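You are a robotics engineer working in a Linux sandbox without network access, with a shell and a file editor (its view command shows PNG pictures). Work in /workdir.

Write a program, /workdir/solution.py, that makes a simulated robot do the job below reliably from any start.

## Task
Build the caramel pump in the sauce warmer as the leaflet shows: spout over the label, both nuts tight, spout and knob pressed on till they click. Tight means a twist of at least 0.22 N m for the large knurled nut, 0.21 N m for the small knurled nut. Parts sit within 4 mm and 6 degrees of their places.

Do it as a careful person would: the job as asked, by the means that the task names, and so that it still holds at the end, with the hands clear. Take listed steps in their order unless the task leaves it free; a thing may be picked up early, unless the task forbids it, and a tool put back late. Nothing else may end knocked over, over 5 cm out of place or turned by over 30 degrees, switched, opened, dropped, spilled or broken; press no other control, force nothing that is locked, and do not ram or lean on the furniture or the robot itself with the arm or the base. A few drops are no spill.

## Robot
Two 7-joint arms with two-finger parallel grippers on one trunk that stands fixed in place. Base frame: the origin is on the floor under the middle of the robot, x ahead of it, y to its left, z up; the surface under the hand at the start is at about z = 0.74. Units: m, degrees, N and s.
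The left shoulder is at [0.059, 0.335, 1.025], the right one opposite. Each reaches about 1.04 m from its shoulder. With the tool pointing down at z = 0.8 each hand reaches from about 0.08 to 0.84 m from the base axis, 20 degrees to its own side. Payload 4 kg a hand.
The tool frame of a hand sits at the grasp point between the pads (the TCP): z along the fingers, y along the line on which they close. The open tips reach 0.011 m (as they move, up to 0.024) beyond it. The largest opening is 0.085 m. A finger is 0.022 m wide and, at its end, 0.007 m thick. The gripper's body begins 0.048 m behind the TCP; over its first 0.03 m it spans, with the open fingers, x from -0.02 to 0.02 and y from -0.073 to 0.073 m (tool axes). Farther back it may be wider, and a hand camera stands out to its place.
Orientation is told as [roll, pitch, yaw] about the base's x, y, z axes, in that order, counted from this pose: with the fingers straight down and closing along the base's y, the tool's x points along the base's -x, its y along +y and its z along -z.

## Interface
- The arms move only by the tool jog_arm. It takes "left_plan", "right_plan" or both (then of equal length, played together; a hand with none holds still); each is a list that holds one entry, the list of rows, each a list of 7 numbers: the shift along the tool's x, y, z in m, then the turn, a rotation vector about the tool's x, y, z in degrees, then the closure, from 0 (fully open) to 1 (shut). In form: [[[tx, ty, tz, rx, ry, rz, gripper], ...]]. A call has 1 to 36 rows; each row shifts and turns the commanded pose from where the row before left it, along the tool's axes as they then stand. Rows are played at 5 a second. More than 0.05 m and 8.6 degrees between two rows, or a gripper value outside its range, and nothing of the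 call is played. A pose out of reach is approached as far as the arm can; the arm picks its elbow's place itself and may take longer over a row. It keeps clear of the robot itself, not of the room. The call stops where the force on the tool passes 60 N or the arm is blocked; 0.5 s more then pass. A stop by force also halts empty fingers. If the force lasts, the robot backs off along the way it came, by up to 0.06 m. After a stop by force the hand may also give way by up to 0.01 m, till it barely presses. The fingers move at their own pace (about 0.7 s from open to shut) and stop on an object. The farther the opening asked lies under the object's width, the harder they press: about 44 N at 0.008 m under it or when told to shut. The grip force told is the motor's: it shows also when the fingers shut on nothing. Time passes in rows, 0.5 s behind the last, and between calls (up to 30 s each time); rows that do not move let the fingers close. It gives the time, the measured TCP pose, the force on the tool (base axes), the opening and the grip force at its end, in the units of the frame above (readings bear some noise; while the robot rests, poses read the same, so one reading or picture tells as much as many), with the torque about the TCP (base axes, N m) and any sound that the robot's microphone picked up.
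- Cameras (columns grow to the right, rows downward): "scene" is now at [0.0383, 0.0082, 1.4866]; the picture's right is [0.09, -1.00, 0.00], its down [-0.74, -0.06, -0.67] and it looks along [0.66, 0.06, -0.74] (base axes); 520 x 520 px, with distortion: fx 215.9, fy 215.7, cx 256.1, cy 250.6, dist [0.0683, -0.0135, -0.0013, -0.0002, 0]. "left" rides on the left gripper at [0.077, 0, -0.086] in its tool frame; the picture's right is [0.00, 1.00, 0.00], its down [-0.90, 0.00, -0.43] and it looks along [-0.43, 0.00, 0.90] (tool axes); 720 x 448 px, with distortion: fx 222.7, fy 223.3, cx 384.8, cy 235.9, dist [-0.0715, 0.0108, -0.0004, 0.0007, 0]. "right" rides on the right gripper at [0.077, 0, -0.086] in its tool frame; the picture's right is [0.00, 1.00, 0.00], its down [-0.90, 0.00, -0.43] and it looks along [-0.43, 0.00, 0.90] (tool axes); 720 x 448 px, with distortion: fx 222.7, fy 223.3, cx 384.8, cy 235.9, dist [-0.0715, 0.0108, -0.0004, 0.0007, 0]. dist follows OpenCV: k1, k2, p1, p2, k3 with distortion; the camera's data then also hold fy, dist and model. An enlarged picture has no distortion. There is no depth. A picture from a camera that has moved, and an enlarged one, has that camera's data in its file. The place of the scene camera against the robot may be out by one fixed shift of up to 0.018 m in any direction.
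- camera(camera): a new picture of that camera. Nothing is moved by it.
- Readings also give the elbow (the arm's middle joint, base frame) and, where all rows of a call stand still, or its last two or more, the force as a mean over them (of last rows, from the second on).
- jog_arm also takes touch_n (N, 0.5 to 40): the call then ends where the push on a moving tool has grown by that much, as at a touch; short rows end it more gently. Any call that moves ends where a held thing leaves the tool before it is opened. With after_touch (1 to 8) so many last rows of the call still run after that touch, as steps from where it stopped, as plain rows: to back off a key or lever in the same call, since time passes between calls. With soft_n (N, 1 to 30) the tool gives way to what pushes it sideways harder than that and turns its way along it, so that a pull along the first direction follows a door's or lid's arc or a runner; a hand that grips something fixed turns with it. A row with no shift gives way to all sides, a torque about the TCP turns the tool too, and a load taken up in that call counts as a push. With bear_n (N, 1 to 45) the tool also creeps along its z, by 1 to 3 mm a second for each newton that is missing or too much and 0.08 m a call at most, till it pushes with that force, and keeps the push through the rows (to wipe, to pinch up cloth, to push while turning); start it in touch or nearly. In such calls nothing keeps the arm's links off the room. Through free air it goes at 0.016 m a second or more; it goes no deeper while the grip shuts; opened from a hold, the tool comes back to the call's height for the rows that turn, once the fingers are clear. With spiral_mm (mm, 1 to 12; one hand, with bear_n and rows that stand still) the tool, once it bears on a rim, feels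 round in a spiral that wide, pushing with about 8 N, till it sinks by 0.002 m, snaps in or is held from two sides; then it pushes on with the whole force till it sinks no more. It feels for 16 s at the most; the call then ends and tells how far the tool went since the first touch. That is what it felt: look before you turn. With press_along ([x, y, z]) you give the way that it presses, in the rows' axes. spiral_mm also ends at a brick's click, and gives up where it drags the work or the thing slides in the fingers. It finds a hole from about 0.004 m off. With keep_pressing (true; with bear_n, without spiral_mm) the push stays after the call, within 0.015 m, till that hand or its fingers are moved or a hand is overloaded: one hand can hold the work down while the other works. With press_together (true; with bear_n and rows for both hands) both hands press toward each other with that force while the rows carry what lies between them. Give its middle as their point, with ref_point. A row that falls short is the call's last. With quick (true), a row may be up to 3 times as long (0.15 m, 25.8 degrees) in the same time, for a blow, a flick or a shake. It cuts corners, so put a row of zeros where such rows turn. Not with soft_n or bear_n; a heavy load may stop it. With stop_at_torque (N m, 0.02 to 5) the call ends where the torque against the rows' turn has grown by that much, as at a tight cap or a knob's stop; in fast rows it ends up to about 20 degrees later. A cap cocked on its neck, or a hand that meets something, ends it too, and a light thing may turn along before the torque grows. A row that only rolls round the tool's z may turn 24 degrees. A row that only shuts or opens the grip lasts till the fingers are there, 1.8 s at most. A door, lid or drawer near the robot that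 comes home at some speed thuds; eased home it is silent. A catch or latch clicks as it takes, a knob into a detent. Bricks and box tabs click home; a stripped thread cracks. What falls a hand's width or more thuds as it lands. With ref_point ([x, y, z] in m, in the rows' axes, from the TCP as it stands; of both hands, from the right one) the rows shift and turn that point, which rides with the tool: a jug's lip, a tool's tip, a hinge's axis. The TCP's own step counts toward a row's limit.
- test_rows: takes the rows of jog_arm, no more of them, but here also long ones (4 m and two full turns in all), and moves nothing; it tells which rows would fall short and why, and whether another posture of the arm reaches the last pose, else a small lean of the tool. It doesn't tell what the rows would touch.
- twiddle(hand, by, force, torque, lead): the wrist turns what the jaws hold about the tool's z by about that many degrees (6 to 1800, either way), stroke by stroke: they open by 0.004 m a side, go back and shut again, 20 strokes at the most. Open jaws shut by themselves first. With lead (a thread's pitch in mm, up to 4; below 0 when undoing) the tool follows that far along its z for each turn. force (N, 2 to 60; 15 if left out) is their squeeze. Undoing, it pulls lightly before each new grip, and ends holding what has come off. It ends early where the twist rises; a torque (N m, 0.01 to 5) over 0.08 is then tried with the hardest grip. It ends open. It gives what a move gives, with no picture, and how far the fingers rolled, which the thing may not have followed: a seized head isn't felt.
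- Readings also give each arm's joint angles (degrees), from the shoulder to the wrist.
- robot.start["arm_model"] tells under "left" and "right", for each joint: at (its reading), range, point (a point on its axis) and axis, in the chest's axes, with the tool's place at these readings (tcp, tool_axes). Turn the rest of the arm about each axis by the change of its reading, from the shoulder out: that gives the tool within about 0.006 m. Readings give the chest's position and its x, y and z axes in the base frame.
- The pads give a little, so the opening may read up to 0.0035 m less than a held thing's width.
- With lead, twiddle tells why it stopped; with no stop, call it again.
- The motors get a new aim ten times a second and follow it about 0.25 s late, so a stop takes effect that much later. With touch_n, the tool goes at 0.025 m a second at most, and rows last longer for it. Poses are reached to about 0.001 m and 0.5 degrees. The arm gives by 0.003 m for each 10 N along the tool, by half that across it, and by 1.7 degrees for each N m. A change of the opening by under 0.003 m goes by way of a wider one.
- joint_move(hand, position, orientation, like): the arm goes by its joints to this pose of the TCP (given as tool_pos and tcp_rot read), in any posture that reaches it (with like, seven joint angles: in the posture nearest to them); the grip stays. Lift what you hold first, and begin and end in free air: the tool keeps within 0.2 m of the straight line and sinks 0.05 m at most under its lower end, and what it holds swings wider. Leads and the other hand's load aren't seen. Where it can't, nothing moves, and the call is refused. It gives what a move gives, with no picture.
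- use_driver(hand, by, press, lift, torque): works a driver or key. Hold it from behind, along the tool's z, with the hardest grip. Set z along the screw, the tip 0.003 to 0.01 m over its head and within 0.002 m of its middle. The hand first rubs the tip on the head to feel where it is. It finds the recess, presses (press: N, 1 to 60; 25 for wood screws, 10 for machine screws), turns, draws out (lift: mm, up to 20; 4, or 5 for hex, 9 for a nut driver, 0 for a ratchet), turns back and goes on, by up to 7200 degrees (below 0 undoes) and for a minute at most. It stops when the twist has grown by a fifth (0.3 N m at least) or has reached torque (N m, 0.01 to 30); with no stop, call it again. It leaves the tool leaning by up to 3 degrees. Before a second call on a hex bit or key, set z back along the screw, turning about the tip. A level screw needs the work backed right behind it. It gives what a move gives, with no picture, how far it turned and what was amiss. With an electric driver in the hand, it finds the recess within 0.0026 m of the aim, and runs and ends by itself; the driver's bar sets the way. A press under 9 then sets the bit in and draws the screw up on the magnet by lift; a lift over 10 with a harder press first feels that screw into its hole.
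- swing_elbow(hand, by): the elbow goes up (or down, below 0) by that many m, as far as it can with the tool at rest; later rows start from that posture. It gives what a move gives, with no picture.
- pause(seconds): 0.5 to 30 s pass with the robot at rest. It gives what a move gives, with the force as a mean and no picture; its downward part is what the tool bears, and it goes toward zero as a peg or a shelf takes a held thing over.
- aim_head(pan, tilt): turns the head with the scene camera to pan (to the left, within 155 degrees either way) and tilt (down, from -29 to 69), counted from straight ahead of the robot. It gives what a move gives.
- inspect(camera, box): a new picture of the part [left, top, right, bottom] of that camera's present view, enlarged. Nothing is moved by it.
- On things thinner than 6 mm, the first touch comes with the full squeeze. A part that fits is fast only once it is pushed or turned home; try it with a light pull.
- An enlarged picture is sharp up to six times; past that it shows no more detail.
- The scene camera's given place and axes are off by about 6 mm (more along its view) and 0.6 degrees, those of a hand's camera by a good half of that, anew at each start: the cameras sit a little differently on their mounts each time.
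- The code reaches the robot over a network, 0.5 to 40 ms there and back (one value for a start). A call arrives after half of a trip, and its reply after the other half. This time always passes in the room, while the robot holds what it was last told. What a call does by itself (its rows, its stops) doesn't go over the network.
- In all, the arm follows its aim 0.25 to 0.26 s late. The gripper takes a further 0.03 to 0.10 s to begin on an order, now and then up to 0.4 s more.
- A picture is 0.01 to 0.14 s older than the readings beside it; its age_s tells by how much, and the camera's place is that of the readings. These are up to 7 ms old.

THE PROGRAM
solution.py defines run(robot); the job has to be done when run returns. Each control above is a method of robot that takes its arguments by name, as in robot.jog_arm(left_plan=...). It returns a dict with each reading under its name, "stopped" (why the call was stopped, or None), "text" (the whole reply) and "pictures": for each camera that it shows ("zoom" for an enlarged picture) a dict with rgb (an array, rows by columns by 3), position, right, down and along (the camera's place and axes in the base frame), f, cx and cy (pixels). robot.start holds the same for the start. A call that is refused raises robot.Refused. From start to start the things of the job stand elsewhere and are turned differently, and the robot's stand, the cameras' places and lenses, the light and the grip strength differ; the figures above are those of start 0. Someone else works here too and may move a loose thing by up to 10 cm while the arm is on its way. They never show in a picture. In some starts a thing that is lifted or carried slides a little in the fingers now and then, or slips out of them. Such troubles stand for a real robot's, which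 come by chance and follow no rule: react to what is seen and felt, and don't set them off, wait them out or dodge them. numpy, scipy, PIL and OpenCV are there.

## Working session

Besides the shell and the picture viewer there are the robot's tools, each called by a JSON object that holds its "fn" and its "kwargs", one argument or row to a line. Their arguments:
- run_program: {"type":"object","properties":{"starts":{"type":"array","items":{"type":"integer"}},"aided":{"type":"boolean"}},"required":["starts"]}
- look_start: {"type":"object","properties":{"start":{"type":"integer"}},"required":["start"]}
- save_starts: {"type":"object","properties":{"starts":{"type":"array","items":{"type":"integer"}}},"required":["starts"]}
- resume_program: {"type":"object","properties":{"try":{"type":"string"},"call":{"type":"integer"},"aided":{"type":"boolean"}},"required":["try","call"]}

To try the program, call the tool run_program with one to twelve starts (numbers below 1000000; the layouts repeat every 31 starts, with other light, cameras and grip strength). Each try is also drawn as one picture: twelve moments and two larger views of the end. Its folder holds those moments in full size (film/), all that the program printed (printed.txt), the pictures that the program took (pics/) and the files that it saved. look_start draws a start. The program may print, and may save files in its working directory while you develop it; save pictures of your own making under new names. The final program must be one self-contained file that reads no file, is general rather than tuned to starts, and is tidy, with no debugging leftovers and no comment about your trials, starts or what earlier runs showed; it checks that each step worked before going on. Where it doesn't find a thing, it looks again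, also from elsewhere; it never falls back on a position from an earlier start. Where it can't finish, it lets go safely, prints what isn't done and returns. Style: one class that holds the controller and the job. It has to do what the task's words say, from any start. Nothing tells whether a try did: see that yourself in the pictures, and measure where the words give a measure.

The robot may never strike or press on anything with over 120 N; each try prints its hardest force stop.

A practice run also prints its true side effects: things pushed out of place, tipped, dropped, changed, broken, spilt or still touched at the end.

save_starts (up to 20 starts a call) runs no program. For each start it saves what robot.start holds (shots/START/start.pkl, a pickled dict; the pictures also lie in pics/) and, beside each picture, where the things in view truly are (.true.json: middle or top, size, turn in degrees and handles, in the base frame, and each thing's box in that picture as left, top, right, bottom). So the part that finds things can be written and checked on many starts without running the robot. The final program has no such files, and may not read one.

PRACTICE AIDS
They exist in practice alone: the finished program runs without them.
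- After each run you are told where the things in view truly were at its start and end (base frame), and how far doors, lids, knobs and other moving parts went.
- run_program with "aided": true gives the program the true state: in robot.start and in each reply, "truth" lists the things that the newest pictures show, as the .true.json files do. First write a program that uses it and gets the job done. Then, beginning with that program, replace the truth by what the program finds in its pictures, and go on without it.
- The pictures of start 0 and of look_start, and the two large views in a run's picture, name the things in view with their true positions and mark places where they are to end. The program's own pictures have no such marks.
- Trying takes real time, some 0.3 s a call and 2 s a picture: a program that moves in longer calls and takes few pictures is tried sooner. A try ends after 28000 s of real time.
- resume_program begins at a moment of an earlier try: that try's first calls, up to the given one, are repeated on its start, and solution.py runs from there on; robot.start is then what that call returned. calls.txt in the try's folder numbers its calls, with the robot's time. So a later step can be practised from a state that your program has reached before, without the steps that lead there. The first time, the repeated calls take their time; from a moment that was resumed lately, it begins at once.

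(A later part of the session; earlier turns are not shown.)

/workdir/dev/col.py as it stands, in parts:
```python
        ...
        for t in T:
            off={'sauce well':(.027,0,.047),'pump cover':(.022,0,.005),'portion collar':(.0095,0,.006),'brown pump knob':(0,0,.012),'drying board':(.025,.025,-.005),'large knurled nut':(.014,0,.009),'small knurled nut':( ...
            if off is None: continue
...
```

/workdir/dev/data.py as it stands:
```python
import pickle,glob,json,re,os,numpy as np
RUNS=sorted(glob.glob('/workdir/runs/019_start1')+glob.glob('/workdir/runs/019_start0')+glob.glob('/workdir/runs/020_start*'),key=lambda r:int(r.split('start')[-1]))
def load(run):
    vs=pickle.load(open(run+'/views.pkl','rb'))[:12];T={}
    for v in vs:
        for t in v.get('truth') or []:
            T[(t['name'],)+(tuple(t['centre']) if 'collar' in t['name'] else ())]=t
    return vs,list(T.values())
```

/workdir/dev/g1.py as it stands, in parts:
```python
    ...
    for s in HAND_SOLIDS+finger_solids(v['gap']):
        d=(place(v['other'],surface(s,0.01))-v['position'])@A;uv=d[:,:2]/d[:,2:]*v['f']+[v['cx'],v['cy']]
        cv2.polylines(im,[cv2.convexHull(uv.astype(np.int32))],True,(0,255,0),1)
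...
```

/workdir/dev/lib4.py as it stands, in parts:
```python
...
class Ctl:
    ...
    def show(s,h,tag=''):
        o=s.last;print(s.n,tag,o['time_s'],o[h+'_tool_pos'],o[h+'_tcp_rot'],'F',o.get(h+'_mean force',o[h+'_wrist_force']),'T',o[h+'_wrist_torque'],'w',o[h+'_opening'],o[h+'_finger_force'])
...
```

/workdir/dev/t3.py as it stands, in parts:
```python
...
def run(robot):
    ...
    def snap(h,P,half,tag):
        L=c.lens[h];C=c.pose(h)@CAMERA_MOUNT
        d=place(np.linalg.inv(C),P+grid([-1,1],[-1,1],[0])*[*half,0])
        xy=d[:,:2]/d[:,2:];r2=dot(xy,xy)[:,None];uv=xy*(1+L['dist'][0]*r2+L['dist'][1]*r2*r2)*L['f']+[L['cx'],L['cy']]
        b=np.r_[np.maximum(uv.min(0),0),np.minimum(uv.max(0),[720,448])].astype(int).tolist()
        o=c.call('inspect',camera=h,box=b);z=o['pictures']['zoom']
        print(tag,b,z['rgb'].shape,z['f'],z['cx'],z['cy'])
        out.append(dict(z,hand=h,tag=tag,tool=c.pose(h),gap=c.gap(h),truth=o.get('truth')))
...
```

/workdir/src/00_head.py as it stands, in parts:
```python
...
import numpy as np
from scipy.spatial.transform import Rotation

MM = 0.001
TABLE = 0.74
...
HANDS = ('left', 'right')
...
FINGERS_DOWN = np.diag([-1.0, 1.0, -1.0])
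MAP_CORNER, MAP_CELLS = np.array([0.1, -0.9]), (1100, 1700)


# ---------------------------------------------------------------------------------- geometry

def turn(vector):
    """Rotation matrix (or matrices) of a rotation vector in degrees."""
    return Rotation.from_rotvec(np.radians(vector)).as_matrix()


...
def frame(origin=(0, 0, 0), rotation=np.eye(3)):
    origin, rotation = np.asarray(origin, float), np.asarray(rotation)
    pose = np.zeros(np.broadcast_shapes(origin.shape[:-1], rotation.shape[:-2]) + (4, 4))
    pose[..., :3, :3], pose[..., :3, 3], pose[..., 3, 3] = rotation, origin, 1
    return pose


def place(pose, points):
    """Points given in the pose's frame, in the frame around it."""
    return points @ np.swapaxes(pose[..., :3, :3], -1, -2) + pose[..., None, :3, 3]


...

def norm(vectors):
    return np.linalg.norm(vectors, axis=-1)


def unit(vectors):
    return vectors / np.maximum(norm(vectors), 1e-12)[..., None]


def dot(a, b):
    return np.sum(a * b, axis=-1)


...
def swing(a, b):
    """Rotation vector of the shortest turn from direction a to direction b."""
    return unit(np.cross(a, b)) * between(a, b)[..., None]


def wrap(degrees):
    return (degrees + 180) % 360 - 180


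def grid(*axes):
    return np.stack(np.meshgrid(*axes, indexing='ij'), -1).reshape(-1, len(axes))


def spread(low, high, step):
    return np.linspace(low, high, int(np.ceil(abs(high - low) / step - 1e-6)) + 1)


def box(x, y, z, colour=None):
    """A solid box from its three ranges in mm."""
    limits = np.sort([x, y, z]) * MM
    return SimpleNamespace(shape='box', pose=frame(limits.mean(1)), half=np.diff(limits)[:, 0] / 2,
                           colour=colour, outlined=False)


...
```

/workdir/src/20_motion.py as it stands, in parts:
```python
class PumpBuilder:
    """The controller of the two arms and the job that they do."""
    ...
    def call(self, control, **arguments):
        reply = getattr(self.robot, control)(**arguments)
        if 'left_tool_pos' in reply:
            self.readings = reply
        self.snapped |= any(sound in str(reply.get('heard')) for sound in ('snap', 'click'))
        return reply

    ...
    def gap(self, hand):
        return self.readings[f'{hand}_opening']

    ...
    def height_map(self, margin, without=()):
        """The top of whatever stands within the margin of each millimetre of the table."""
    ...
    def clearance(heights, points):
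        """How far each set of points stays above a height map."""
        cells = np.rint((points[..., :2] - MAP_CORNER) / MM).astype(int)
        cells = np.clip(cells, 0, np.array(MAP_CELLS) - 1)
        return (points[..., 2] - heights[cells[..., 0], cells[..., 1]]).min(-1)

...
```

```bash
cd /workdir; python3 - <<'E'
s=open('src/00_head.py').read()
i=s.index("def box(x, y, z")
s=s[:i]+'''# ------------------------------------------------------------------------------------- solids

def box(x, y, z, colour=None):
    """A solid box from its three ranges in mm."""
    limits = np.sort([x, y, z]) * MM
    return SimpleNamespace(shape='box', pose=frame(limits.mean(1)), colour=colour,
                           half=np.diff(limits)[:, 0] / 2)


def rod(start, end, radius, colour=None):
    """A solid cylinder between two points in mm."""
    start, end = np.array(start) * MM, np.array(end) * MM
    return SimpleNamespace(shape='rod', pose=frame((start + end) / 2, turn(swing(Z, end - start))),
                           half=np.array([radius * MM, radius * MM, norm(end - start) / 2]),
                           colour=colour)


def post(radius, low, high, colour=None, x=0):
    return rod((x, 0, low), (x, 0, high), radius, colour)


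def sphere(radius, colour):
    return SimpleNamespace(shape='ball', pose=frame(radius * MM * Z), colour=colour,
                           half=np.full(3, radius * MM))


def tub(outer, inner, floor, height, colour):
    """The four walls and the floor of an open box, from its half sizes in mm."""
    (a, b), (c, d) = outer, inner
    return ([box((-c, c), (-d, d), (0, floor), colour)]
            + [box((s * c, s * a), (-b, b), (0, height), colour) for s in (-1, 1)]
            + [box((-a, a), (s * d, s * b), (0, height), colour) for s in (-1, 1)])


def moved(solids, pose):
    return [SimpleNamespace(**{**vars(solid), 'pose': pose @ solid.pose}) for solid in solids]


def surface(solid, step):
    """Points on a solid's surface, about a step apart."""
    a, b, c = solid.half
    if solid.shape == 'box':
        points = grid(spread(-a, a, step), spread(-b, b, step), spread(-c, c, step))
        points = points[(np.abs(points) > solid.half - 1e-9).any(1)]
    else:
        rings = [(a, z) for z in spread(-c, c, step)]
        rings += [(r, z) for r in spread(0, a, step)[:-1] for z in (-c, c)]
        if solid.shape == 'ball':
            rings = [(a * np.sin(t), a * np.cos(t)) for t in spread(0, np.pi, 0.8)]
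        points = np.array([(r * np.cos(t), r * np.sin(t), z) for r, z in rings
                           for t in spread(0, 2 * np.pi, min(0.53, step / max(r, 1e-6)))[1:]])
    return place(solid.pose, points)


def distance_to(solids, points):
    """How far each point is from the nearest solid; zero inside."""
    nearest = np.full(points.shape[:-1], np.inf)
    for solid in solids:
        local = np.abs((points - solid.pose[:3, 3]) @ solid.pose[:3, :3])
        if solid.shape == 'box':
            apart = norm(np.maximum(local - solid.half, 0))
        elif solid.shape == 'rod':
            apart = np.hypot(np.maximum(norm(local[..., :2]) - solid.half[0], 0),
                             np.maximum(local[..., 2] - solid.half[2], 0))
        else:
            apart = np.maximum(norm(local) - solid.half[0], 0)
        nearest = np.minimum(nearest, apart)
    return nearest


def first_hit(solids, eyes, points, shrink=0.0):
    """Which solid each ray from an eye through a point meets first (-1 for none), and where:
    0 at the eye, 1 at the point."""
    which, where = np.full(points.shape[:-1], -1), np.full(points.shape[:-1], np.inf)
    for index, solid in enumerate(solids):
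        half = solid.half - shrink
        if half.min() <= 0:
            continue
        start = (eyes - solid.pose[:3, 3]) @ solid.pose[:3, :3] / half
        ray = (points - eyes) @ solid.pose[:3, :3] / half + 1e-12
        curved = {'box': 0, 'rod': 2, 'ball': 3}[solid.shape]
        enter, leave = 0.0, np.inf
        for axis in range(curved, 3):
            middle, reach = -start[..., axis] / ray[..., axis], np.abs(1 / ray[..., axis])
            enter, leave = np.maximum(enter, middle - reach), np.minimum(leave, middle + reach)
        if curved:
            start, ray = start[..., :curved], ray[..., :curved]
            middle = -dot(start, ray) / dot(ray, ray)
            reach = np.sqrt(np.maximum(middle ** 2 - (dot(start, start) - 1) / dot(ray, ray), 0))
            enter, leave = np.maximum(enter, middle - reach), np.minimum(leave, middle + reach)
        hit = (enter < leave) & (enter < where)
        which, where = np.where(hit, index, which), np.where(hit, enter, where)
    return which, where


def fingertip(opening):
    """How far the fingertips reach beyond the TCP at this opening."""
    return -0.0325 + np.sqrt(0.0571 ** 2 - (opening / 2 - 0.0055) ** 2)


def finger_solids(opening):
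    half, tip = opening / 2 / MM, fingertip(opening) / MM
    return [box((-x, x), (s * (half + inner), s * (half + outer)), (tip - back, tip - front))
            for s in (-1, 1) for x, inner, outer, front, back in
            ((11, 0, 7.5, 0, 38), (8, 7, 14, 6, 38), (14, 3, 22, 28, 45), (19, 0, 32, 40, 58))]


HAND_SOLIDS = [box((-20, 20), (-66, 66), (-95, -50)), post(44, -150, -70), post(47, -350, -150),
               box((40, 97), (-18, 18), (-125, -78)), box((20, 80), (-46, 46), (-185, -130)),
               box((-55, -30), (-22, 22), (-120, -80))]
CAMERA_MOUNT = frame((0.077, 0, -0.086), turn(-25.5 * Y) @ turn(90 * Z))
'''
s=s.replace('''def norm(vectors):
    return np.linalg.norm(vectors, axis=-1)
''','''def norm(vectors):
    return np.sqrt(dot(vectors, vectors))
''').replace("return np.sum(a * b, axis=-1)","return np.einsum('...i,...i', a, b)")
open('src/00_head.py','w').write(s)
E
cat > src/10_models.py <<'E'


# ------------------------------------------------------------------------------------- models
# An edge is a row of points, each with its direction and, for the flank of a round thing, the
# radius by which the outline stands off.

def line(start, end, radius=0):
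    start, end = np.array(start, float), np.array(end, float)
    count = int(np.clip(norm(end - start) / 2.5, 2, 20))
    points = start + (np.arange(count)[:, None] + 0.5) / count * (end - start)
    return np.c_[points * MM, np.tile([*unit(end - start), radius * MM], (count, 1))]


def flanks(start, end, radius):
    return np.vstack([line(start, end, radius), line(end, start, radius)])


def ring(radius, z, x=0):
    around = spread(0, 2 * np.pi, max(0.16, 2 / radius))[1:]
    out = np.c_[np.cos(around), np.sin(around), 0 * around]
    return np.c_[(radius * out + [x, 0, z]) * MM, np.cross(Z, out), 0 * around]


def drum(radius, low, high, x=0):
    return np.vstack([ring(radius, low, x), ring(radius, high, x),
                      flanks((x, 0, low), (x, 0, high), radius)])


def border(a, b, z, corner=2):
    """The four sides of a level rectangle, without its corners."""
    return np.vstack([line((s * a, s * (corner - b), z), (s * a, s * (b - corner), z)) for s in (1, -1)]
                     + [line((s * (a - corner), s * b, z), (s * (corner - a), s * b, z)) for s in (1, -1)])


def globe(radius):
    around = ring(radius, 0)
    return np.c_[0 * around[:, :2], around[:, 6] + radius * MM, around[:, 3:6], around[:, 6] + radius * MM]


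def model(name, solids, edges, anchor, rests=((0, 0, 0),), symmetry=1, sites=()):
    """A thing: its solids and edges, a point with a telling colour, the turns in which it can
    come to rest, how many turns about z leave it the same, and where the fingers can take it."""
    points = np.vstack([surface(solid, max(0.005, solid.half.max() / 10)) for solid in solids])
    size = np.ptp(points, axis=0).max()
    chance = np.random.default_rng(0)
    inner = [place(solid.pose, solid.half * chance.uniform(-0.55, 0.55, (-(-90 // len(solids)), 3)))
             for solid in solids]
    outer = points[chance.integers(len(points), size=120)]
    outer = outer + unit(chance.normal(size=outer.shape)) * (0.004 + size / 25)
    poses = []
    for rest in rests:
        rotation = turn(rest)
        poses.append(frame([*-(rotation @ anchor[0])[:2] * MM, -(points @ rotation[2]).min()], rotation))
    return SimpleNamespace(
        name=name, solids=solids, edges=np.vstack(edges), points=points, size=size, sites=sites,
        hulls=[surface(solid, 1) for solid in solids], probes=np.vstack([*inner, outer]),
        anchor=np.array(anchor[0]) * MM, anchor_colour=anchor[1], rests=poses, symmetry=symmetry,
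        pose=None)


ROUND = 24
ANY_WAY_UP = ((0, 0, 0), (0, 90, 0), (0, 180, 0))


def nut(name, radius, bore, thread):
    return model(name, [post(radius, 0, 18, 'steel'), post(bore, 17, 18.1), post(thread, -0.1, 1)],
                 [ring(radius - 1, 18), ring(bore, 18), ring(radius - 1, 0), ring(thread, 0),
                  flanks((0, 0, 1), (0, 0, 17), radius)],
                 ((0, 0, 9), 'steel'), ANY_WAY_UP, ROUND)


def ball(name, radius):
    return model(name, [sphere(radius, 'shiny')], [globe(radius)], ((0, 0, radius), 'shiny'),
                 symmetry=ROUND)


def collar(name):
    return model(name, [post(12, 0, 12, 'yellow'), post(6.75, -0.1, 12.1)],
                 [drum(12, 0, 12), ring(6.75, 0), ring(6.75, 12)],
                 ((0, 0, 6), 'yellow'), ANY_WAY_UP[:2], ROUND)


def leaflet():
    lean = frame((-0.094, 0, 0), turn(26 * Y))
    sheet = [box((0, 3), (-210, 210), (z, z + 37), 'other') for z in range(0, 296, 37)]
    rim = np.vstack([line((0, -210, z), (0, 210, z)) for z in (0, 296)]
                    + [line((0, y, 0), (0, y, 296)) for y in (-210, 210)])
    return model('leaflet', moved(sheet, lean) + [box((-94, 96), (-210, 210), (0, 3), 'other')],
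                 [np.c_[place(lean, rim[:, :3]), rim[:, 3:6] @ lean[:3, :3].T, rim[:, 6]],
                  border(95, 210, 3)], ((0, 0, 0), 'other'))


def catalogue():
    """All things on the table, the ones that are easiest to tell first."""
    cups = ((-105, 7.5, 4.5, 20), (-55, 5.5, 3.5, 20), (0, 8, 8, 27), (55, 17, 13.5, 20), (115, 10.5, 6.5, 22))
    bends = ((0, 0, 23), (0, 0, 57.5), (-75, 0, 57.5), (-86, 0, 39))
    return [
        leaflet(),
        model('warmer',
              tub((100, 65), (66.5, 29.5), 12, 80, 'steel')
              + [box((-12, 12), (s * 65, s * 90), (0, 8), 'steel') for s in (-1, 1)],
              [border(99.4, 62.9, 80, 12), border(68, 31, 80, 6)], ((83, 0, 80), 'steel')),
        model('drying board',
              [box((-135, 135), (-35, 35), (0, 8), 'white')]
              + [post(radius, 8, top, x=x) for x, radius, _, top in cups],
              [border(135, 35, 8)] + [ring(r, top, x) for x, *radii, top in cups for r in set(radii)],
              ((-27, 0, 8), 'white')),
        model('well', tub((65, 28), (62.8, 25.8), 4, 94, 'cream'),
              [border(65, 28, 94, 6), border(62.8, 25.8, 94, 6), border(65, 28, 0, 6)]
              + [line((x, y, 4), (x, y, 90)) for x in (-64, 64) for y in (-27, 27)],
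              ((0, 0, 47), 'cream'), ((0, 0, 0), (90, 0, 0), (0, 90, 0), (180, 0, 0)), 2),
        model('cover',
              [box((-65, 65), (-28, 28), (0, 10), 'black'), post(17.4, -0.1, 10.1, x=28),
               post(11.5, -0.1, 10.1, x=-36)],
              [border(65, 28, 10), border(65, 28, 0), ring(17.4, 10, 28), ring(11.5, 10, -36)],
              ((-7, 0, 5), 'black')),
        model('body',
              [box((-61, 61), (-24, 24), (0, 10), 'steel'),
               post(15.5, 10, 113, 'mirror', 28), post(20, 90, 94, x=28), post(17, 94, 110, x=28),
               post(9.7, 10, 113, 'mirror', -36), post(14.5, 90, 94, x=-36), post(11, 94, 110, x=-36)],
              [border(61, 24, 10, 7), border(61, 24, 0, 7), ring(15.5, 113, 28), ring(13.7, 113, 28),
               ring(9.7, 113, -36), ring(8.3, 113, -36), flanks((28, 0, 12), (28, 0, 88), 15.5),
               flanks((-36, 0, 12), (-36, 0, 88), 9.7)],
              ((-6, 0, 5), 'steel'), ((0, 0, 0), (93, 0, 0), (-93, 0, 0))),
        model('knob', [post(19, 0, 24, 'brown'), post(5, -0.1, 1)],
              [ring(19, 21.5), ring(19, 1), ring(5, 0), flanks((0, 0, 2), (0, 0, 21), 19)],
              ((0, 0, 12), 'brown'), ANY_WAY_UP, ROUND),
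        collar('first collar'),
        collar('second collar'),
        model('spout',
              [post(7, 0, 20, 'steel'), post(7.3, 4.5, 7.5, 'red'), post(10.5, 20, 23)]
              + [rod(a, b, 6.4, 'steel') for a, b in zip(bends, bends[1:])],
              [ring(7.2, 4.5), ring(7.2, 7.5), ring(10.5, 20), ring(10.5, 23), ring(5, 0),
               flanks((0, 0, 8), (0, 0, 19), 7), flanks((0, 0, 25), (0, 0, 48), 5.8),
               flanks((-10, 0, 57.5), (-68, 0, 57.5), 5.8), flanks((-78, 0, 52.5), bends[3], 5.8)],
              ((0, 0, 6), 'red'), ((97, 0, 0), (-97, 0, 0))),
        model('plunger',
              [post(12.5, 0, 12, 'white'), post(12.7, 4, 8, 'red'), post(5, 12, 76, 'mirror'),
               post(3.8, 76, 88, 'mirror')],
              [drum(12.5, 0, 12), ring(12.6, 4), ring(12.6, 8), ring(3.8, 88),
               flanks((0, 0, 14), (0, 0, 75), 5), flanks((0, 0, 77), (0, 0, 87), 3.8)],
              ((0, 0, 6), 'steel'), ((0, 0, 0), (0, 96.5, 0)), ROUND),
        nut('large nut', 22, 6.25, 17),
        nut('small nut', 15.5, 8.15, 11),
        model('spring', [post(12, 0, 55, 'shiny'), post(8, -0.1, 55.1)],
              [drum(12, 1, 54), ring(10, 1), ring(10, 54)],
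              ((0, 0, 27.5), 'shiny'), ANY_WAY_UP[:2], ROUND),
        ball('large ball', 9),
        ball('small ball', 6.5),
    ]


# Colours as logarithms of red over green, blue over green and brightness, once the table is
# brought to its usual blue: the middle and the spread of each.
COLOURS = {'table': ((-0.26, 0.28, 0), (0.19, 0.19, 9)), 'steel': ((0, 0, 0), (0.17, 0.17, 9)),
           'white': ((0, 0, 0.7), (0.14, 0.14, 0.55)), 'black': ((0, 0, -0.8), (0.18, 0.18, 0.7)),
           'cream': ((0.08, -0.22, 0), (0.12, 0.15, 9)), 'yellow': ((0.2, -1.05, 0), (0.25, 0.6, 9)),
           'brown': ((0.47, -0.35, 0), (0.25, 0.35, 9)), 'red': ((0.8, -0.35, 0), (0.5, 0.5, 9)),
           'mirror': ((-0.08, 0.08, 0), (0.25, 0.25, 9))}
CHANNELS = [*COLOURS, 'other', 'shiny']
DIRECTIONS = 12


def outline(thing, eyes):
    """A thing's edge points as seen from each eye in its own frame, and which of them show."""
    centres, tangents, radii = np.split(thing.edges, [3, 6], axis=1)
    points = centres + radii * unit(np.cross(tangents, eyes[:, None] - centres))
    return points, first_hit(thing.solids, eyes[:, None], points, 0.7 * MM)[1] > 1


def probe_colours(thing, eyes):
    """The channel that should answer at each of a thing's probes from each eye; -1 for none."""
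    probes = np.broadcast_to(thing.probes, (len(eyes), *thing.probes.shape))
    channels = np.array([CHANNELS.index(s.colour) if s.colour else -1 for s in thing.solids] + [0])
    met = channels[first_hit(thing.solids, eyes[:, None], probes)[0]]
    grazing = (first_hit(thing.solids, eyes[:, None], probes, -2 * MM)[0] >= 0) & (met == 0)
    return np.where(grazing, -1, met)
E
cat > src/30_seeing.py <<'E'

    # ------------------------------------------------------------------------------ seeing

    def snap(self, hand, points):
        """An enlarged picture of these points from where the hand is."""
        lens = self.lens[hand]
        rays = place(np.linalg.inv(self.pose(hand) @ CAMERA_MOUNT), points)
        flat = np.clip(rays[:, :2] / np.maximum(rays[:, 2:], 0.01), -1.5, 1.5)
        square = dot(flat, flat)[:, None]
        pixels = flat * (1 + lens['dist'][0] * square + lens['dist'][1] * square ** 2) * lens['f']
        pixels += [lens['cx'], lens['cy']]
        limits = np.array(lens['rgb'].shape[1::-1])
        half = np.minimum(np.maximum(np.ptp(pixels, axis=0), [128, 80]), limits) / 2
        middle = np.clip((pixels.min(0) + pixels.max(0)) / 2, half, limits - half)
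        area = np.r_[middle - half, middle + half].astype(int).tolist()
        return self.view(hand, self.call('inspect', camera=hand, box=area)['pictures']['zoom'])

    def view(self, hand, picture):
        axes = Rotation.from_matrix(np.transpose([picture[key] for key in ('right', 'down', 'along')]))
        own = moved(finger_solids(self.gap(hand)) + HAND_SOLIDS[:1], self.pose(hand))
        return SimpleNamespace(hand=hand, mount=frame(picture['position'], axes.as_matrix()),
                               focal=picture['f'], centre=np.array([picture['cx'], picture['cy']]),
                               rgb=np.asarray(picture['rgb']), own=own, maps=None, explained=set())

    def camera(self, view):
        return view.mount @ self.mount_error[view.hand]

    def project(self, view, points):
        """Pixels of points in the base frame, and whether they lie in the picture."""
        camera = self.camera(view)
        rays = (points - camera[:3, 3]) @ camera[:3, :3]
        pixels = view.focal * rays[..., :2] / np.maximum(rays[..., 2:], 0.01) + view.centre
        return pixels, ((pixels > 3) & (pixels < np.array(view.rgb.shape[1::-1]) - 4)).all(-1)

    @staticmethod
    def shades(rgb):
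        logs = np.log(cv2.GaussianBlur(rgb.astype(np.float32), (0, 0), 0.8) + 6)
        return logs @ np.float32([[1, 0, 1 / 3], [-1, -1, 1 / 3], [0, 1, 1 / 3]])

    def balance(self, hand, views):
        """Learn a camera's colour cast from the table, which fills most of these views."""
        shades = np.vstack([self.shades(view.rgb[::6, ::6]).reshape(-1, 3) for view in views])
        blue = shades[:, 1] - shades[:, 0]
        self.cast[hand] = np.float32(np.median(shades[blue > np.median(blue)], 0) - COLOURS['table'][0])

    def maps(self, view):
        """For each pixel, 0 to 200: how well it fits each colour and each direction of an edge."""
        if view.maps is None:
            shades = self.shades(view.rgb) - self.cast[view.hand]
            fits = [1 / (1 + norm((shades - np.float32(middle)) / np.float32(width)) ** 6)
                    for middle, width in COLOURS.values()]
            span = 2 * int(0.003 * view.focal / (view.mount[2, 3] - TABLE)) + 1
            disc = cv2.getStructuringElement(cv2.MORPH_ELLIPSE, (span, span))
            glint = cv2.morphologyEx(np.ascontiguousarray(shades[..., 2]), cv2.MORPH_TOPHAT, disc)
            fits += [1 - fits[0], cv2.dilate(np.clip(glint / 0.3 - 0.3, 0, 1) * (1 - fits[0]), disc)]
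            dx, dy = (cv2.Sobel(shades, -1, *order, scale=1 / 8) for order in ((1, 0), (0, 1)))
            even, odd, power = (cv2.GaussianBlur(layer, (0, 0), 1.3) for layer in
                                (dot(dy, dy) - dot(dx, dx), -2 * dot(dx, dy), dot(dx, dx) + dot(dy, dy)))
            fits += [0.5 + (even * np.cos(double) + odd * np.sin(double)) / (2 * power + 0.002)
                     for double in np.arange(DIRECTIONS, dtype=np.float32) * 2 * np.pi / DIRECTIONS]
            view.maps = (200 * np.clip(fits, 0, 1)).astype(np.uint8)
        return view.maps

    def others(self, thing):
        return [other for other in self.things.values() if other is not thing and other.pose is not None]

    def explain(self, view, wanted):
        """Make what is known to be in a view count as background, and wipe out its edges."""
        known = {other.name for other in self.others(wanted)}
        if not view.explained <= known:
            view.maps, view.explained = None, set()
        maps = self.maps(view)
        for name in known - view.explained:
            thing, covered, traced = self.things[name], *np.zeros((2, *maps.shape[1:]), np.uint8)
            for hull in thing.hulls:
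                pixels = self.project(view, place(thing.pose, hull))[0]
                cv2.fillConvexPoly(covered, cv2.convexHull(np.clip(pixels, -9999, 9999).astype(np.int32)), 1)
            if not covered.any():
                continue
            points, tangents = self.visible_edges(thing, thing.pose, view)
            reach = tangents * max(0.002, thing.size / 40)
            for ends in self.project(view, np.stack([points - reach, points + reach], 1))[0].astype(int):
                cv2.line(traced, *ends.tolist(), 1, 5)
            if name not in SUPPORTS:
                traced |= covered
            maps[0, cv2.dilate(covered, np.ones((5, 5))) > 0] = 200
            maps[len(CHANNELS):, traced > 0] = 100
            maps[CHANNELS.index('shiny'), traced > 0] = 0
        view.explained = known

    def unhidden(self, thing, view, points):
        """Which points lie in the picture and behind neither the fingers nor another thing."""
        eye, middle = self.camera(view)[:3, 3], points.mean(0)
        solids = list(view.own)
        for other in self.others(thing):
            offset = place(other.pose, other.points[::7]).mean(0) - eye
            if norm(np.cross(offset, unit(middle - eye))) < other.size + thing.size:
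                solids += moved(other.solids, other.pose)
        return self.project(view, points)[1] & (first_hit(solids, eye, points, 0.4 * MM)[1] > 1)

    def visible_edges(self, thing, pose, view):
        points, shown = outline(thing, place(np.linalg.inv(pose), self.camera(view)[None, :3, 3]))
        points, tangents = place(pose, points[0]), thing.edges[:, 3:6] @ pose[:3, :3].T
        shown = shown[0] & self.unhidden(thing, view, points)
        shown &= norm(np.cross(tangents, unit(points - self.camera(view)[:3, 3]))) > 0.25
        return points[shown], tangents[shown]

    def rate(self, thing, poses, views, exact=False):
        """How well a thing's edges and colours at each pose agree with the views, from 0 to 1."""
        every = 1 if exact else -(-len(thing.edges) // 90)
        tallies, best = np.zeros((2, 3, len(poses))), np.zeros(len(poses))
        for view in views:
            maps, camera = self.maps(view), self.camera(view)
            centres = self.project(view, place(poses, thing.points[::len(thing.points) // 9]))[1]
            chosen = np.flatnonzero(centres.any(1))
            if not len(chosen):
                continue
            local = np.float32(np.linalg.inv(camera) @ poses[chosen])
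            eyes = -np.einsum('ni,nij->nj', local[:, :3, 3], local[:, :3, :3])
            groups = np.round(unit(eyes) * (99 if exact else 4)) @ [1, 1e3, 1e6]
            _, first, group = np.unique(groups, return_index=True, return_inverse=True)
            points, shown = (part[:, ::every] for part in outline(thing, eyes[first]))
            rays = place(local, np.float32(points)[group])
            along = np.float32(thing.edges[::every, 3:6]) @ np.swapaxes(local[:, :3, :3], 1, 2)
            along = along[..., :2] - along[..., 2:] * rays[..., :2] / rays[..., 2:]
            bearing = np.rint(np.arctan2(along[..., 1], along[..., 0]) * DIRECTIONS / np.pi)
            edges = np.where(shown[group] & (norm(along) > 0.25), len(CHANNELS) + bearing % DIRECTIONS, -1)
            skip = 1 if exact else 3
            channels = np.hstack([edges.astype(int), probe_colours(thing, eyes[first])[group, ::skip]])
            rays = np.hstack([rays, place(local, np.float32(thing.probes[::skip]))])
            u, v = (view.focal * rays[..., i] / rays[..., 2] + view.centre[i] + 0.5 for i in (0, 1))
            inside = (u > 0) & (u < maps.shape[2]) & (v > 0) & (v < maps.shape[1])
            if exact:
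                inside &= self.unhidden(thing, view, place(camera, rays.reshape(-1, 3))).reshape(u.shape)
            answers = maps[channels, v.astype(int) * inside, u.astype(int) * inside] * inside / 200
            kinds = np.array([channels >= len(CHANNELS), (channels > 0) & (channels < len(CHANNELS)), channels == 0])
            wanted = np.maximum(kinds.sum(2), 1)
            tally = np.array([(kinds * answers).sum(2), (kinds & inside).sum(2)]) / wanted
            tallies[..., chosen] += tally
            best[chosen] = np.maximum(best[chosen], self.merit(tally))
        return self.merit(tallies) if exact else np.maximum(self.merit(tallies), best)

    @staticmethod
    def merit(tally):
        edges, colour, around = tally[0] / np.maximum(tally[1], 1e-6)
        seen = np.minimum(1, tally[1, 0] / 0.5)
        return seen * (0.2 + 0.8 * np.maximum(2 * edges - 1, 0)) * colour * (0.4 + 0.6 * around)

    def edge_offsets(self, view, pixels, normals, reach):
        """How far along its normal the nearest strong edge is from each pixel, and how strong."""
        steps = spread(-reach, reach, 0.5)
        across = normals[:, None, None] * steps[:, None, None]
        along = (normals[:, ::-1] * [1, -1])[:, None, None] * np.arange(-3, 3.1, 1.5)[:, None]
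        where = np.float32(pixels[:, None, None] + across + along).reshape(len(pixels), -1, 2)
        profile = cv2.remap(view.rgb, where, None, cv2.INTER_LINEAR, borderMode=cv2.BORDER_REPLICATE)
        profile = np.log(profile.reshape(len(pixels), len(steps), -1, 3).mean(2) + 20)
        slope = norm(gaussian_filter1d(profile, 1.6, axis=1, order=1, mode='nearest')) * 2
        before, peak, after = slope[:, :-2], slope[:, 1:-1], slope[:, 2:]
        merit = (peak >= before) * (peak > after) * peak * np.exp(-1.2 * (steps[1:-1] / reach) ** 2)
        pick = np.arange(len(pixels)), merit.argmax(1)
        shift = (before - after)[pick] / np.minimum(2 * (before - 2 * peak + after)[pick], -1e-9)
        return steps[1:-1][pick[1]] + np.clip(shift, -1, 1) / 2, merit[pick] / (merit[pick] + 0.03)

    def fit(self, thing, pose, views, play, reach=3 * MM, calibrate=False):
        """Draw a thing's edges onto those in the views.  The play says how far it may shift (mm)
        and turn (degrees): a row of six, or of six for each of several ways."""
        play = np.diag(play) if np.ndim(play) == 1 else np.array(play)
        play = play * np.repeat([MM, np.pi / 180], 3)
        pivot, gone = place(pose, thing.points).mean(0), np.zeros(len(play) + 6)
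        hand, start, start_error = views[0].hand, pose, self.mount_error[views[0].hand]
        mount_play = calibrate * np.repeat([3 * MM, 0.008], 3)
        for share in (1, 1, 0.6, 0.6, 0.35, 0.35):
            rows, offsets, weights = [np.eye(len(gone))], [-gone], [np.ones(len(gone))]
            for view in views:
                points, tangents = self.visible_edges(thing, pose, view)
                if len(points) < 4:
                    continue
                camera, pixels = self.camera(view), self.project(view, points)[0]
                normals = unit(self.project(view, points + 1e-4 * tangents)[0] - pixels)[:, ::-1] * [1, -1]
                depth = (points - camera[:3, 3]) @ camera[:3, 2]
                window = max(2.5, share * reach * view.focal / depth.mean())
                offset, strength = self.edge_offsets(view, pixels, normals, window)
                pull = np.c_[normals * view.focal, -dot(normals, pixels - view.centre)] / depth[:, None]
                rays, push = (points - camera[:3, 3]) @ camera[:3, :3], pull @ camera[:3, :3].T
                rows.append(np.c_[np.c_[push, np.cross(points - pivot, push)] @ play.T,
                                  -np.c_[pull, np.cross(rays, pull)] * mount_play])
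                offsets.append(offset)
                noise = 1 + 0.4 * MM * view.focal / depth.mean()
                weights.append(strength / (1 + (2.5 * offset / window) ** 2) / noise ** 2)
            root = np.sqrt(np.concatenate(weights))
            gone += np.linalg.lstsq(np.vstack(rows) * root[:, None], np.concatenate(offsets) * root, rcond=None)[0]
            motion, error = gone[:-6] @ play, gone[-6:] * mount_play
            pose = frame(pivot + motion[:3], turn(np.degrees(motion[3:]))) @ frame(-pivot) @ start
            self.mount_error[hand] = start_error @ frame(error[:3], turn(np.degrees(error[3:])))
        return pose

    def search(self, thing, views, rests=None, near=None):
        """The poses on the table or on other things where a thing may be, best first, each with
        its rating."""
        step = max(2 * MM, thing.size / 22)
        low, high = WORK_AREA if near is None else (near[:2] - 0.14, near[:2] + 0.14)
        spots = grid(np.arange(low[0], high[0], step), np.arange(low[1], high[1], step))
        heights = self.height_map(0, [thing.name])
        spots = np.c_[spots, -self.clearance(heights, np.c_[spots, 0 * spots[:, 0]][:, None])]
        spots = spots[spots[:, 2] < TABLE + 0.125]
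        hints = []
        for view in views:
            self.explain(view, thing)
            span = np.ones((2 * int(min(0.25 * thing.size, 0.03) * view.focal / (view.mount[2, 3] - TABLE)) + 1,) * 2)
            edges = cv2.dilate(view.maps[len(CHANNELS):].max(0), span) > 150
            colour = view.maps[CHANNELS.index(thing.anchor_colour)]
            hints.append(edges & (cv2.dilate(colour, span if thing.size < 0.05 else np.ones((5, 5))) > 110))
        found = []
        for rest in thing.rests if rests is None else rests:
            hinted = np.zeros(len(spots), bool)
            for view, hint in zip(views, hints):
                pixels, inside = self.project(view, spots + place(rest, thing.anchor[None]))
                hinted[inside] |= hint[tuple(pixels[inside, ::-1].astype(int).T)]
            upright = abs(rest[2, 2]) > 0.99
            sweep = 360 / (thing.symmetry if upright else 1)
            yaws = np.arange(0, sweep, 360 if sweep < 20 else 8)
            yaws = yaws[np.abs(wrap(yaws)) < 90] if thing.name in ('warmer', 'leaflet') else yaws
            trials = np.c_[np.repeat(spots[hinted], len(yaws), 0), np.tile(yaws, hinted.sum())]
            if not len(trials):
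                continue
            nudges = grid(*[(-1, 0, 1)] * 2, [0], (-1, 0, 1) if len(yaws) > 1 else [0]) * [step, step, 0, 8]
            for scale, keep in ((0.5, 24), (0.25, 12), (0.12, 8), (0, 5)):
                poses = frame(trials[:, :3], turn(trials[:, 3:] * Z)) @ rest
                ratings = np.concatenate([self.rate(thing, poses[i:i + 3000], views)
                                          for i in range(0, len(poses), 3000)])
                kept = []
                while len(kept) < keep and ratings.max() > 0:
                    kept.append(ratings.argmax())
                    apart = np.abs(trials - trials[kept[-1]])
                    ratings[(norm(apart[:, :2]) < 1.5 * step) & (np.abs(wrap(apart[:, 3])) < 13)] = 0
                if not kept:
                    break
                trials = (trials[kept, None] + scale * nudges).reshape(-1, 4)
            for pose in poses[kept]:
                pose = self.fit(thing, pose, views, RESTING if upright else LEANING, max(2 * MM, step / 2))
                found.append((self.rate(thing, pose[None], views, exact=True)[0], pose))
        return sorted(found, key=lambda item: -item[0])
E
cat > dev/pk.py <<'E'
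import sys,time,numpy as np,cv2
sys.path.insert(0,'/workdir/dev')
from data import *
src=''.join(open(f).read() for f in sorted(glob.glob('/workdir/src/*.py')))
exec(compile(src,'sol','exec'),globals())
np.set_printoptions(suppress=True,precision=2,linewidth=200)
def bare():
    c=PumpBuilder.__new__(PumpBuilder);c.mount_error={h:np.eye(4) for h in HANDS};c.cast={};c.held=None
    c.things={t.name:t for t in catalogue()};return c
def mkview(c,v):
    T=v['tool'];h=v['hand']
    if isinstance(T,dict): T=frame(*T[h])
    c.pose=lambda h:T;c.gap=lambda h:v.get('gap',v.get('opening'))
    return c.view(h,v)
def survey_views(c,run):
    vs,T=load(run);views=[mkview(c,v) for v in vs]
    for h in HANDS: c.balance(h,[v for v in views if v.hand==h])
    return views,T
def draw(c,view,things=None,scale=1):
    im=cv2.resize(view.rgb[:,:,::-1],None,fx=scale,fy=scale,interpolation=cv2.INTER_CUBIC)
    for t in things or c.things.values():
        if t.pose is None: continue
        P,_=c.visible_edges(t,t.pose,view)
        for u in (c.project(view,P)[0]+.5)*scale-.5: cv2.circle(im,tuple(int(round(x*8)) for x in u),6,(0,0,255),-1,cv2.LINE_AA,3)
    return im
def mont(ims,cols,f='/workdir/v/m.png',sc=1):
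    ims=[cv2.resize(i,None,fx=sc,fy=sc,interpolation=cv2.INTER_AREA) for i in ims]
    while len(ims)%cols: ims.append(0*ims[0])
    cv2.imwrite(f,np.vstack([np.hstack(ims[i:i+cols]) for i in range(0,len(ims),cols)]))
TN={'well':'sauce well','body':'pump body','large ball':'large valve ball','small ball':'small valve ball','spring':'pump spring','plunger':'pump plunger','cover':'pump cover','first collar':'portion collar','second collar':'portion collar','large nut':'large knurled nut','small nut':'small knurled nut','spout':'pump spout','knob':'brown pump knob','drying board':'drying board','leaflet':'leaflet'}
def centre(t,pose): return place(pose,((t.points.min(0)+t.points.max(0))/2)[None])[0]
def err(t,pose,T):
    l=[x for x in T if x['name']==TN.get(t.name)]
    if not l: return None
    return min((centre(t,pose)-x['centre'] for x in l),key=norm)*1e3
E
cat > dev/p1.py <<'E'
from pk import *
sel=sys.argv[1:]
for run in RUNS:
    if sel and run.split('start')[-1] not in sel: continue
    c=bare();views,T=survey_views(c,run);print(run[-8:])
    for t in c.things.values():
        t0=time.process_time()
        f=c.search(t,views,None if t.name in('spring','plunger','spout') else t.rests[:1])
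        if f:
            t.pose=f[0][1];sec=[r for r,p in f if norm(centre(t,p)-centre(t,t.pose))>0.01]
            print(f'  {t.name:14} {f[0][0]:.2f} next {max(sec+[0]):.2f} {time.process_time()-t0:.1f}s',t.pose[:3,3]*1e3,'yaw %.1f'%np.degrees(np.arctan2(t.pose[1,0],t.pose[0,0])),'err',err(t,t.pose,T))
        else: print('  ',t.name,'none')
    mont([draw(c,v) for v in views],3,sc=.9)
E
python3 - <<'E'
s=open('/workdir/src/00_head.py').read()
s=s.replace("from scipy.spatial","from scipy.ndimage import gaussian_filter1d\nfrom scipy.spatial")
s=s.replace("(1100, 1700)\n","""(1100, 1700)
WORK_AREA = np.array([[0.27, -0.76], [1.03, 0.62]])
SUPPORTS = ('warmer', 'drying board', 'cover', 'well', 'first collar', 'second collar')
RESTING, LEANING = (5, 5, 0.1, 0.1, 0.1, 5), (5, 5, 1, 2, 2, 5)
""")
open('/workdir/src/00_head.py','w').write(s)
E
cd dev; OMP_NUM_THREADS=1 python3 p1.py 1
```

```text
9_start1
  leaflet        0.84 next 0.69 17.5s [879.19  47.69 741.29] yaw 3.1 err [-1.65 -1.56  0.65]
  warmer         0.82 next 0.44 7.4s [ 659.41 -109.96  740.08] yaw 0.0 err None
  drying board   0.73 next 0.38 6.8s [ 576.03 -371.47  740.05] yaw -89.9 err [1.03 3.56 0.55]
  well           0.73 next 0.37 2.9s [625.8   74.41 740.02] yaw 130.6 err [-2.2  -2.6   0.02]
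  cover          0.83 next 0.26 10.5s [565.7  296.6  740.28] yaw -177.8 err [-1.3  -0.4   0.28]
  body           0.78 next 0.41 34.8s [460.    17.66 739.98] yaw -30.2 err [-1.07 -1.38  0.48]
  knob           0.74 next 0.00 1.7s [ 408.57 -234.4   740.12] yaw -0.1 err [ 0.57 -0.4   0.07]
  first collar   0.93 next 0.49 1.8s [ 840.45 -227.8   740.1 ] yaw 0.0 err [ 0.45 -1.8   0.1 ]
  second collar  0.50 next 0.00 1.7s [ 418.68 -511.56  740.1 ] yaw -0.0 err [ 0.68 -0.56  0.1 ]
  spout          0.56 next 0.17 5.3s [ 663.86 -321.86  753.84] yaw 92.7 err [-0.72 -3.98  1.12]
  plunger        0.70 next 0.39 47.3s [ 446.25 -422.07  740.04] yaw -0.3 err [ 1.26 -0.09  0.04]
  large nut      0.85 next 0.00 6.3s [ 906.49 -277.94  740.15] yaw -2.8 err [ 1.49 -0.94  0.15]
  small nut      0.72 next 0.12 6.6s [ 685.89 -456.15  740.13] yaw 1.1 err [ 0.89 -1.15  0.13]
  spring         0.34 next 0.09 12.2s [ 764.02 -315.14  740.13] yaw 0.8 err [ 0.02 -1.15  0.63]
  large ball     0.53 next 0.00 2.4s [ 637.24 -193.48  740.  ] yaw 0.0 err [ 1.24 -0.48 -0.  ]
  small ball     0.23 next 0.17 2.4s [659.61 -28.86 748.21] yaw 0.0 err [231.61 478.14  -3.29]
```

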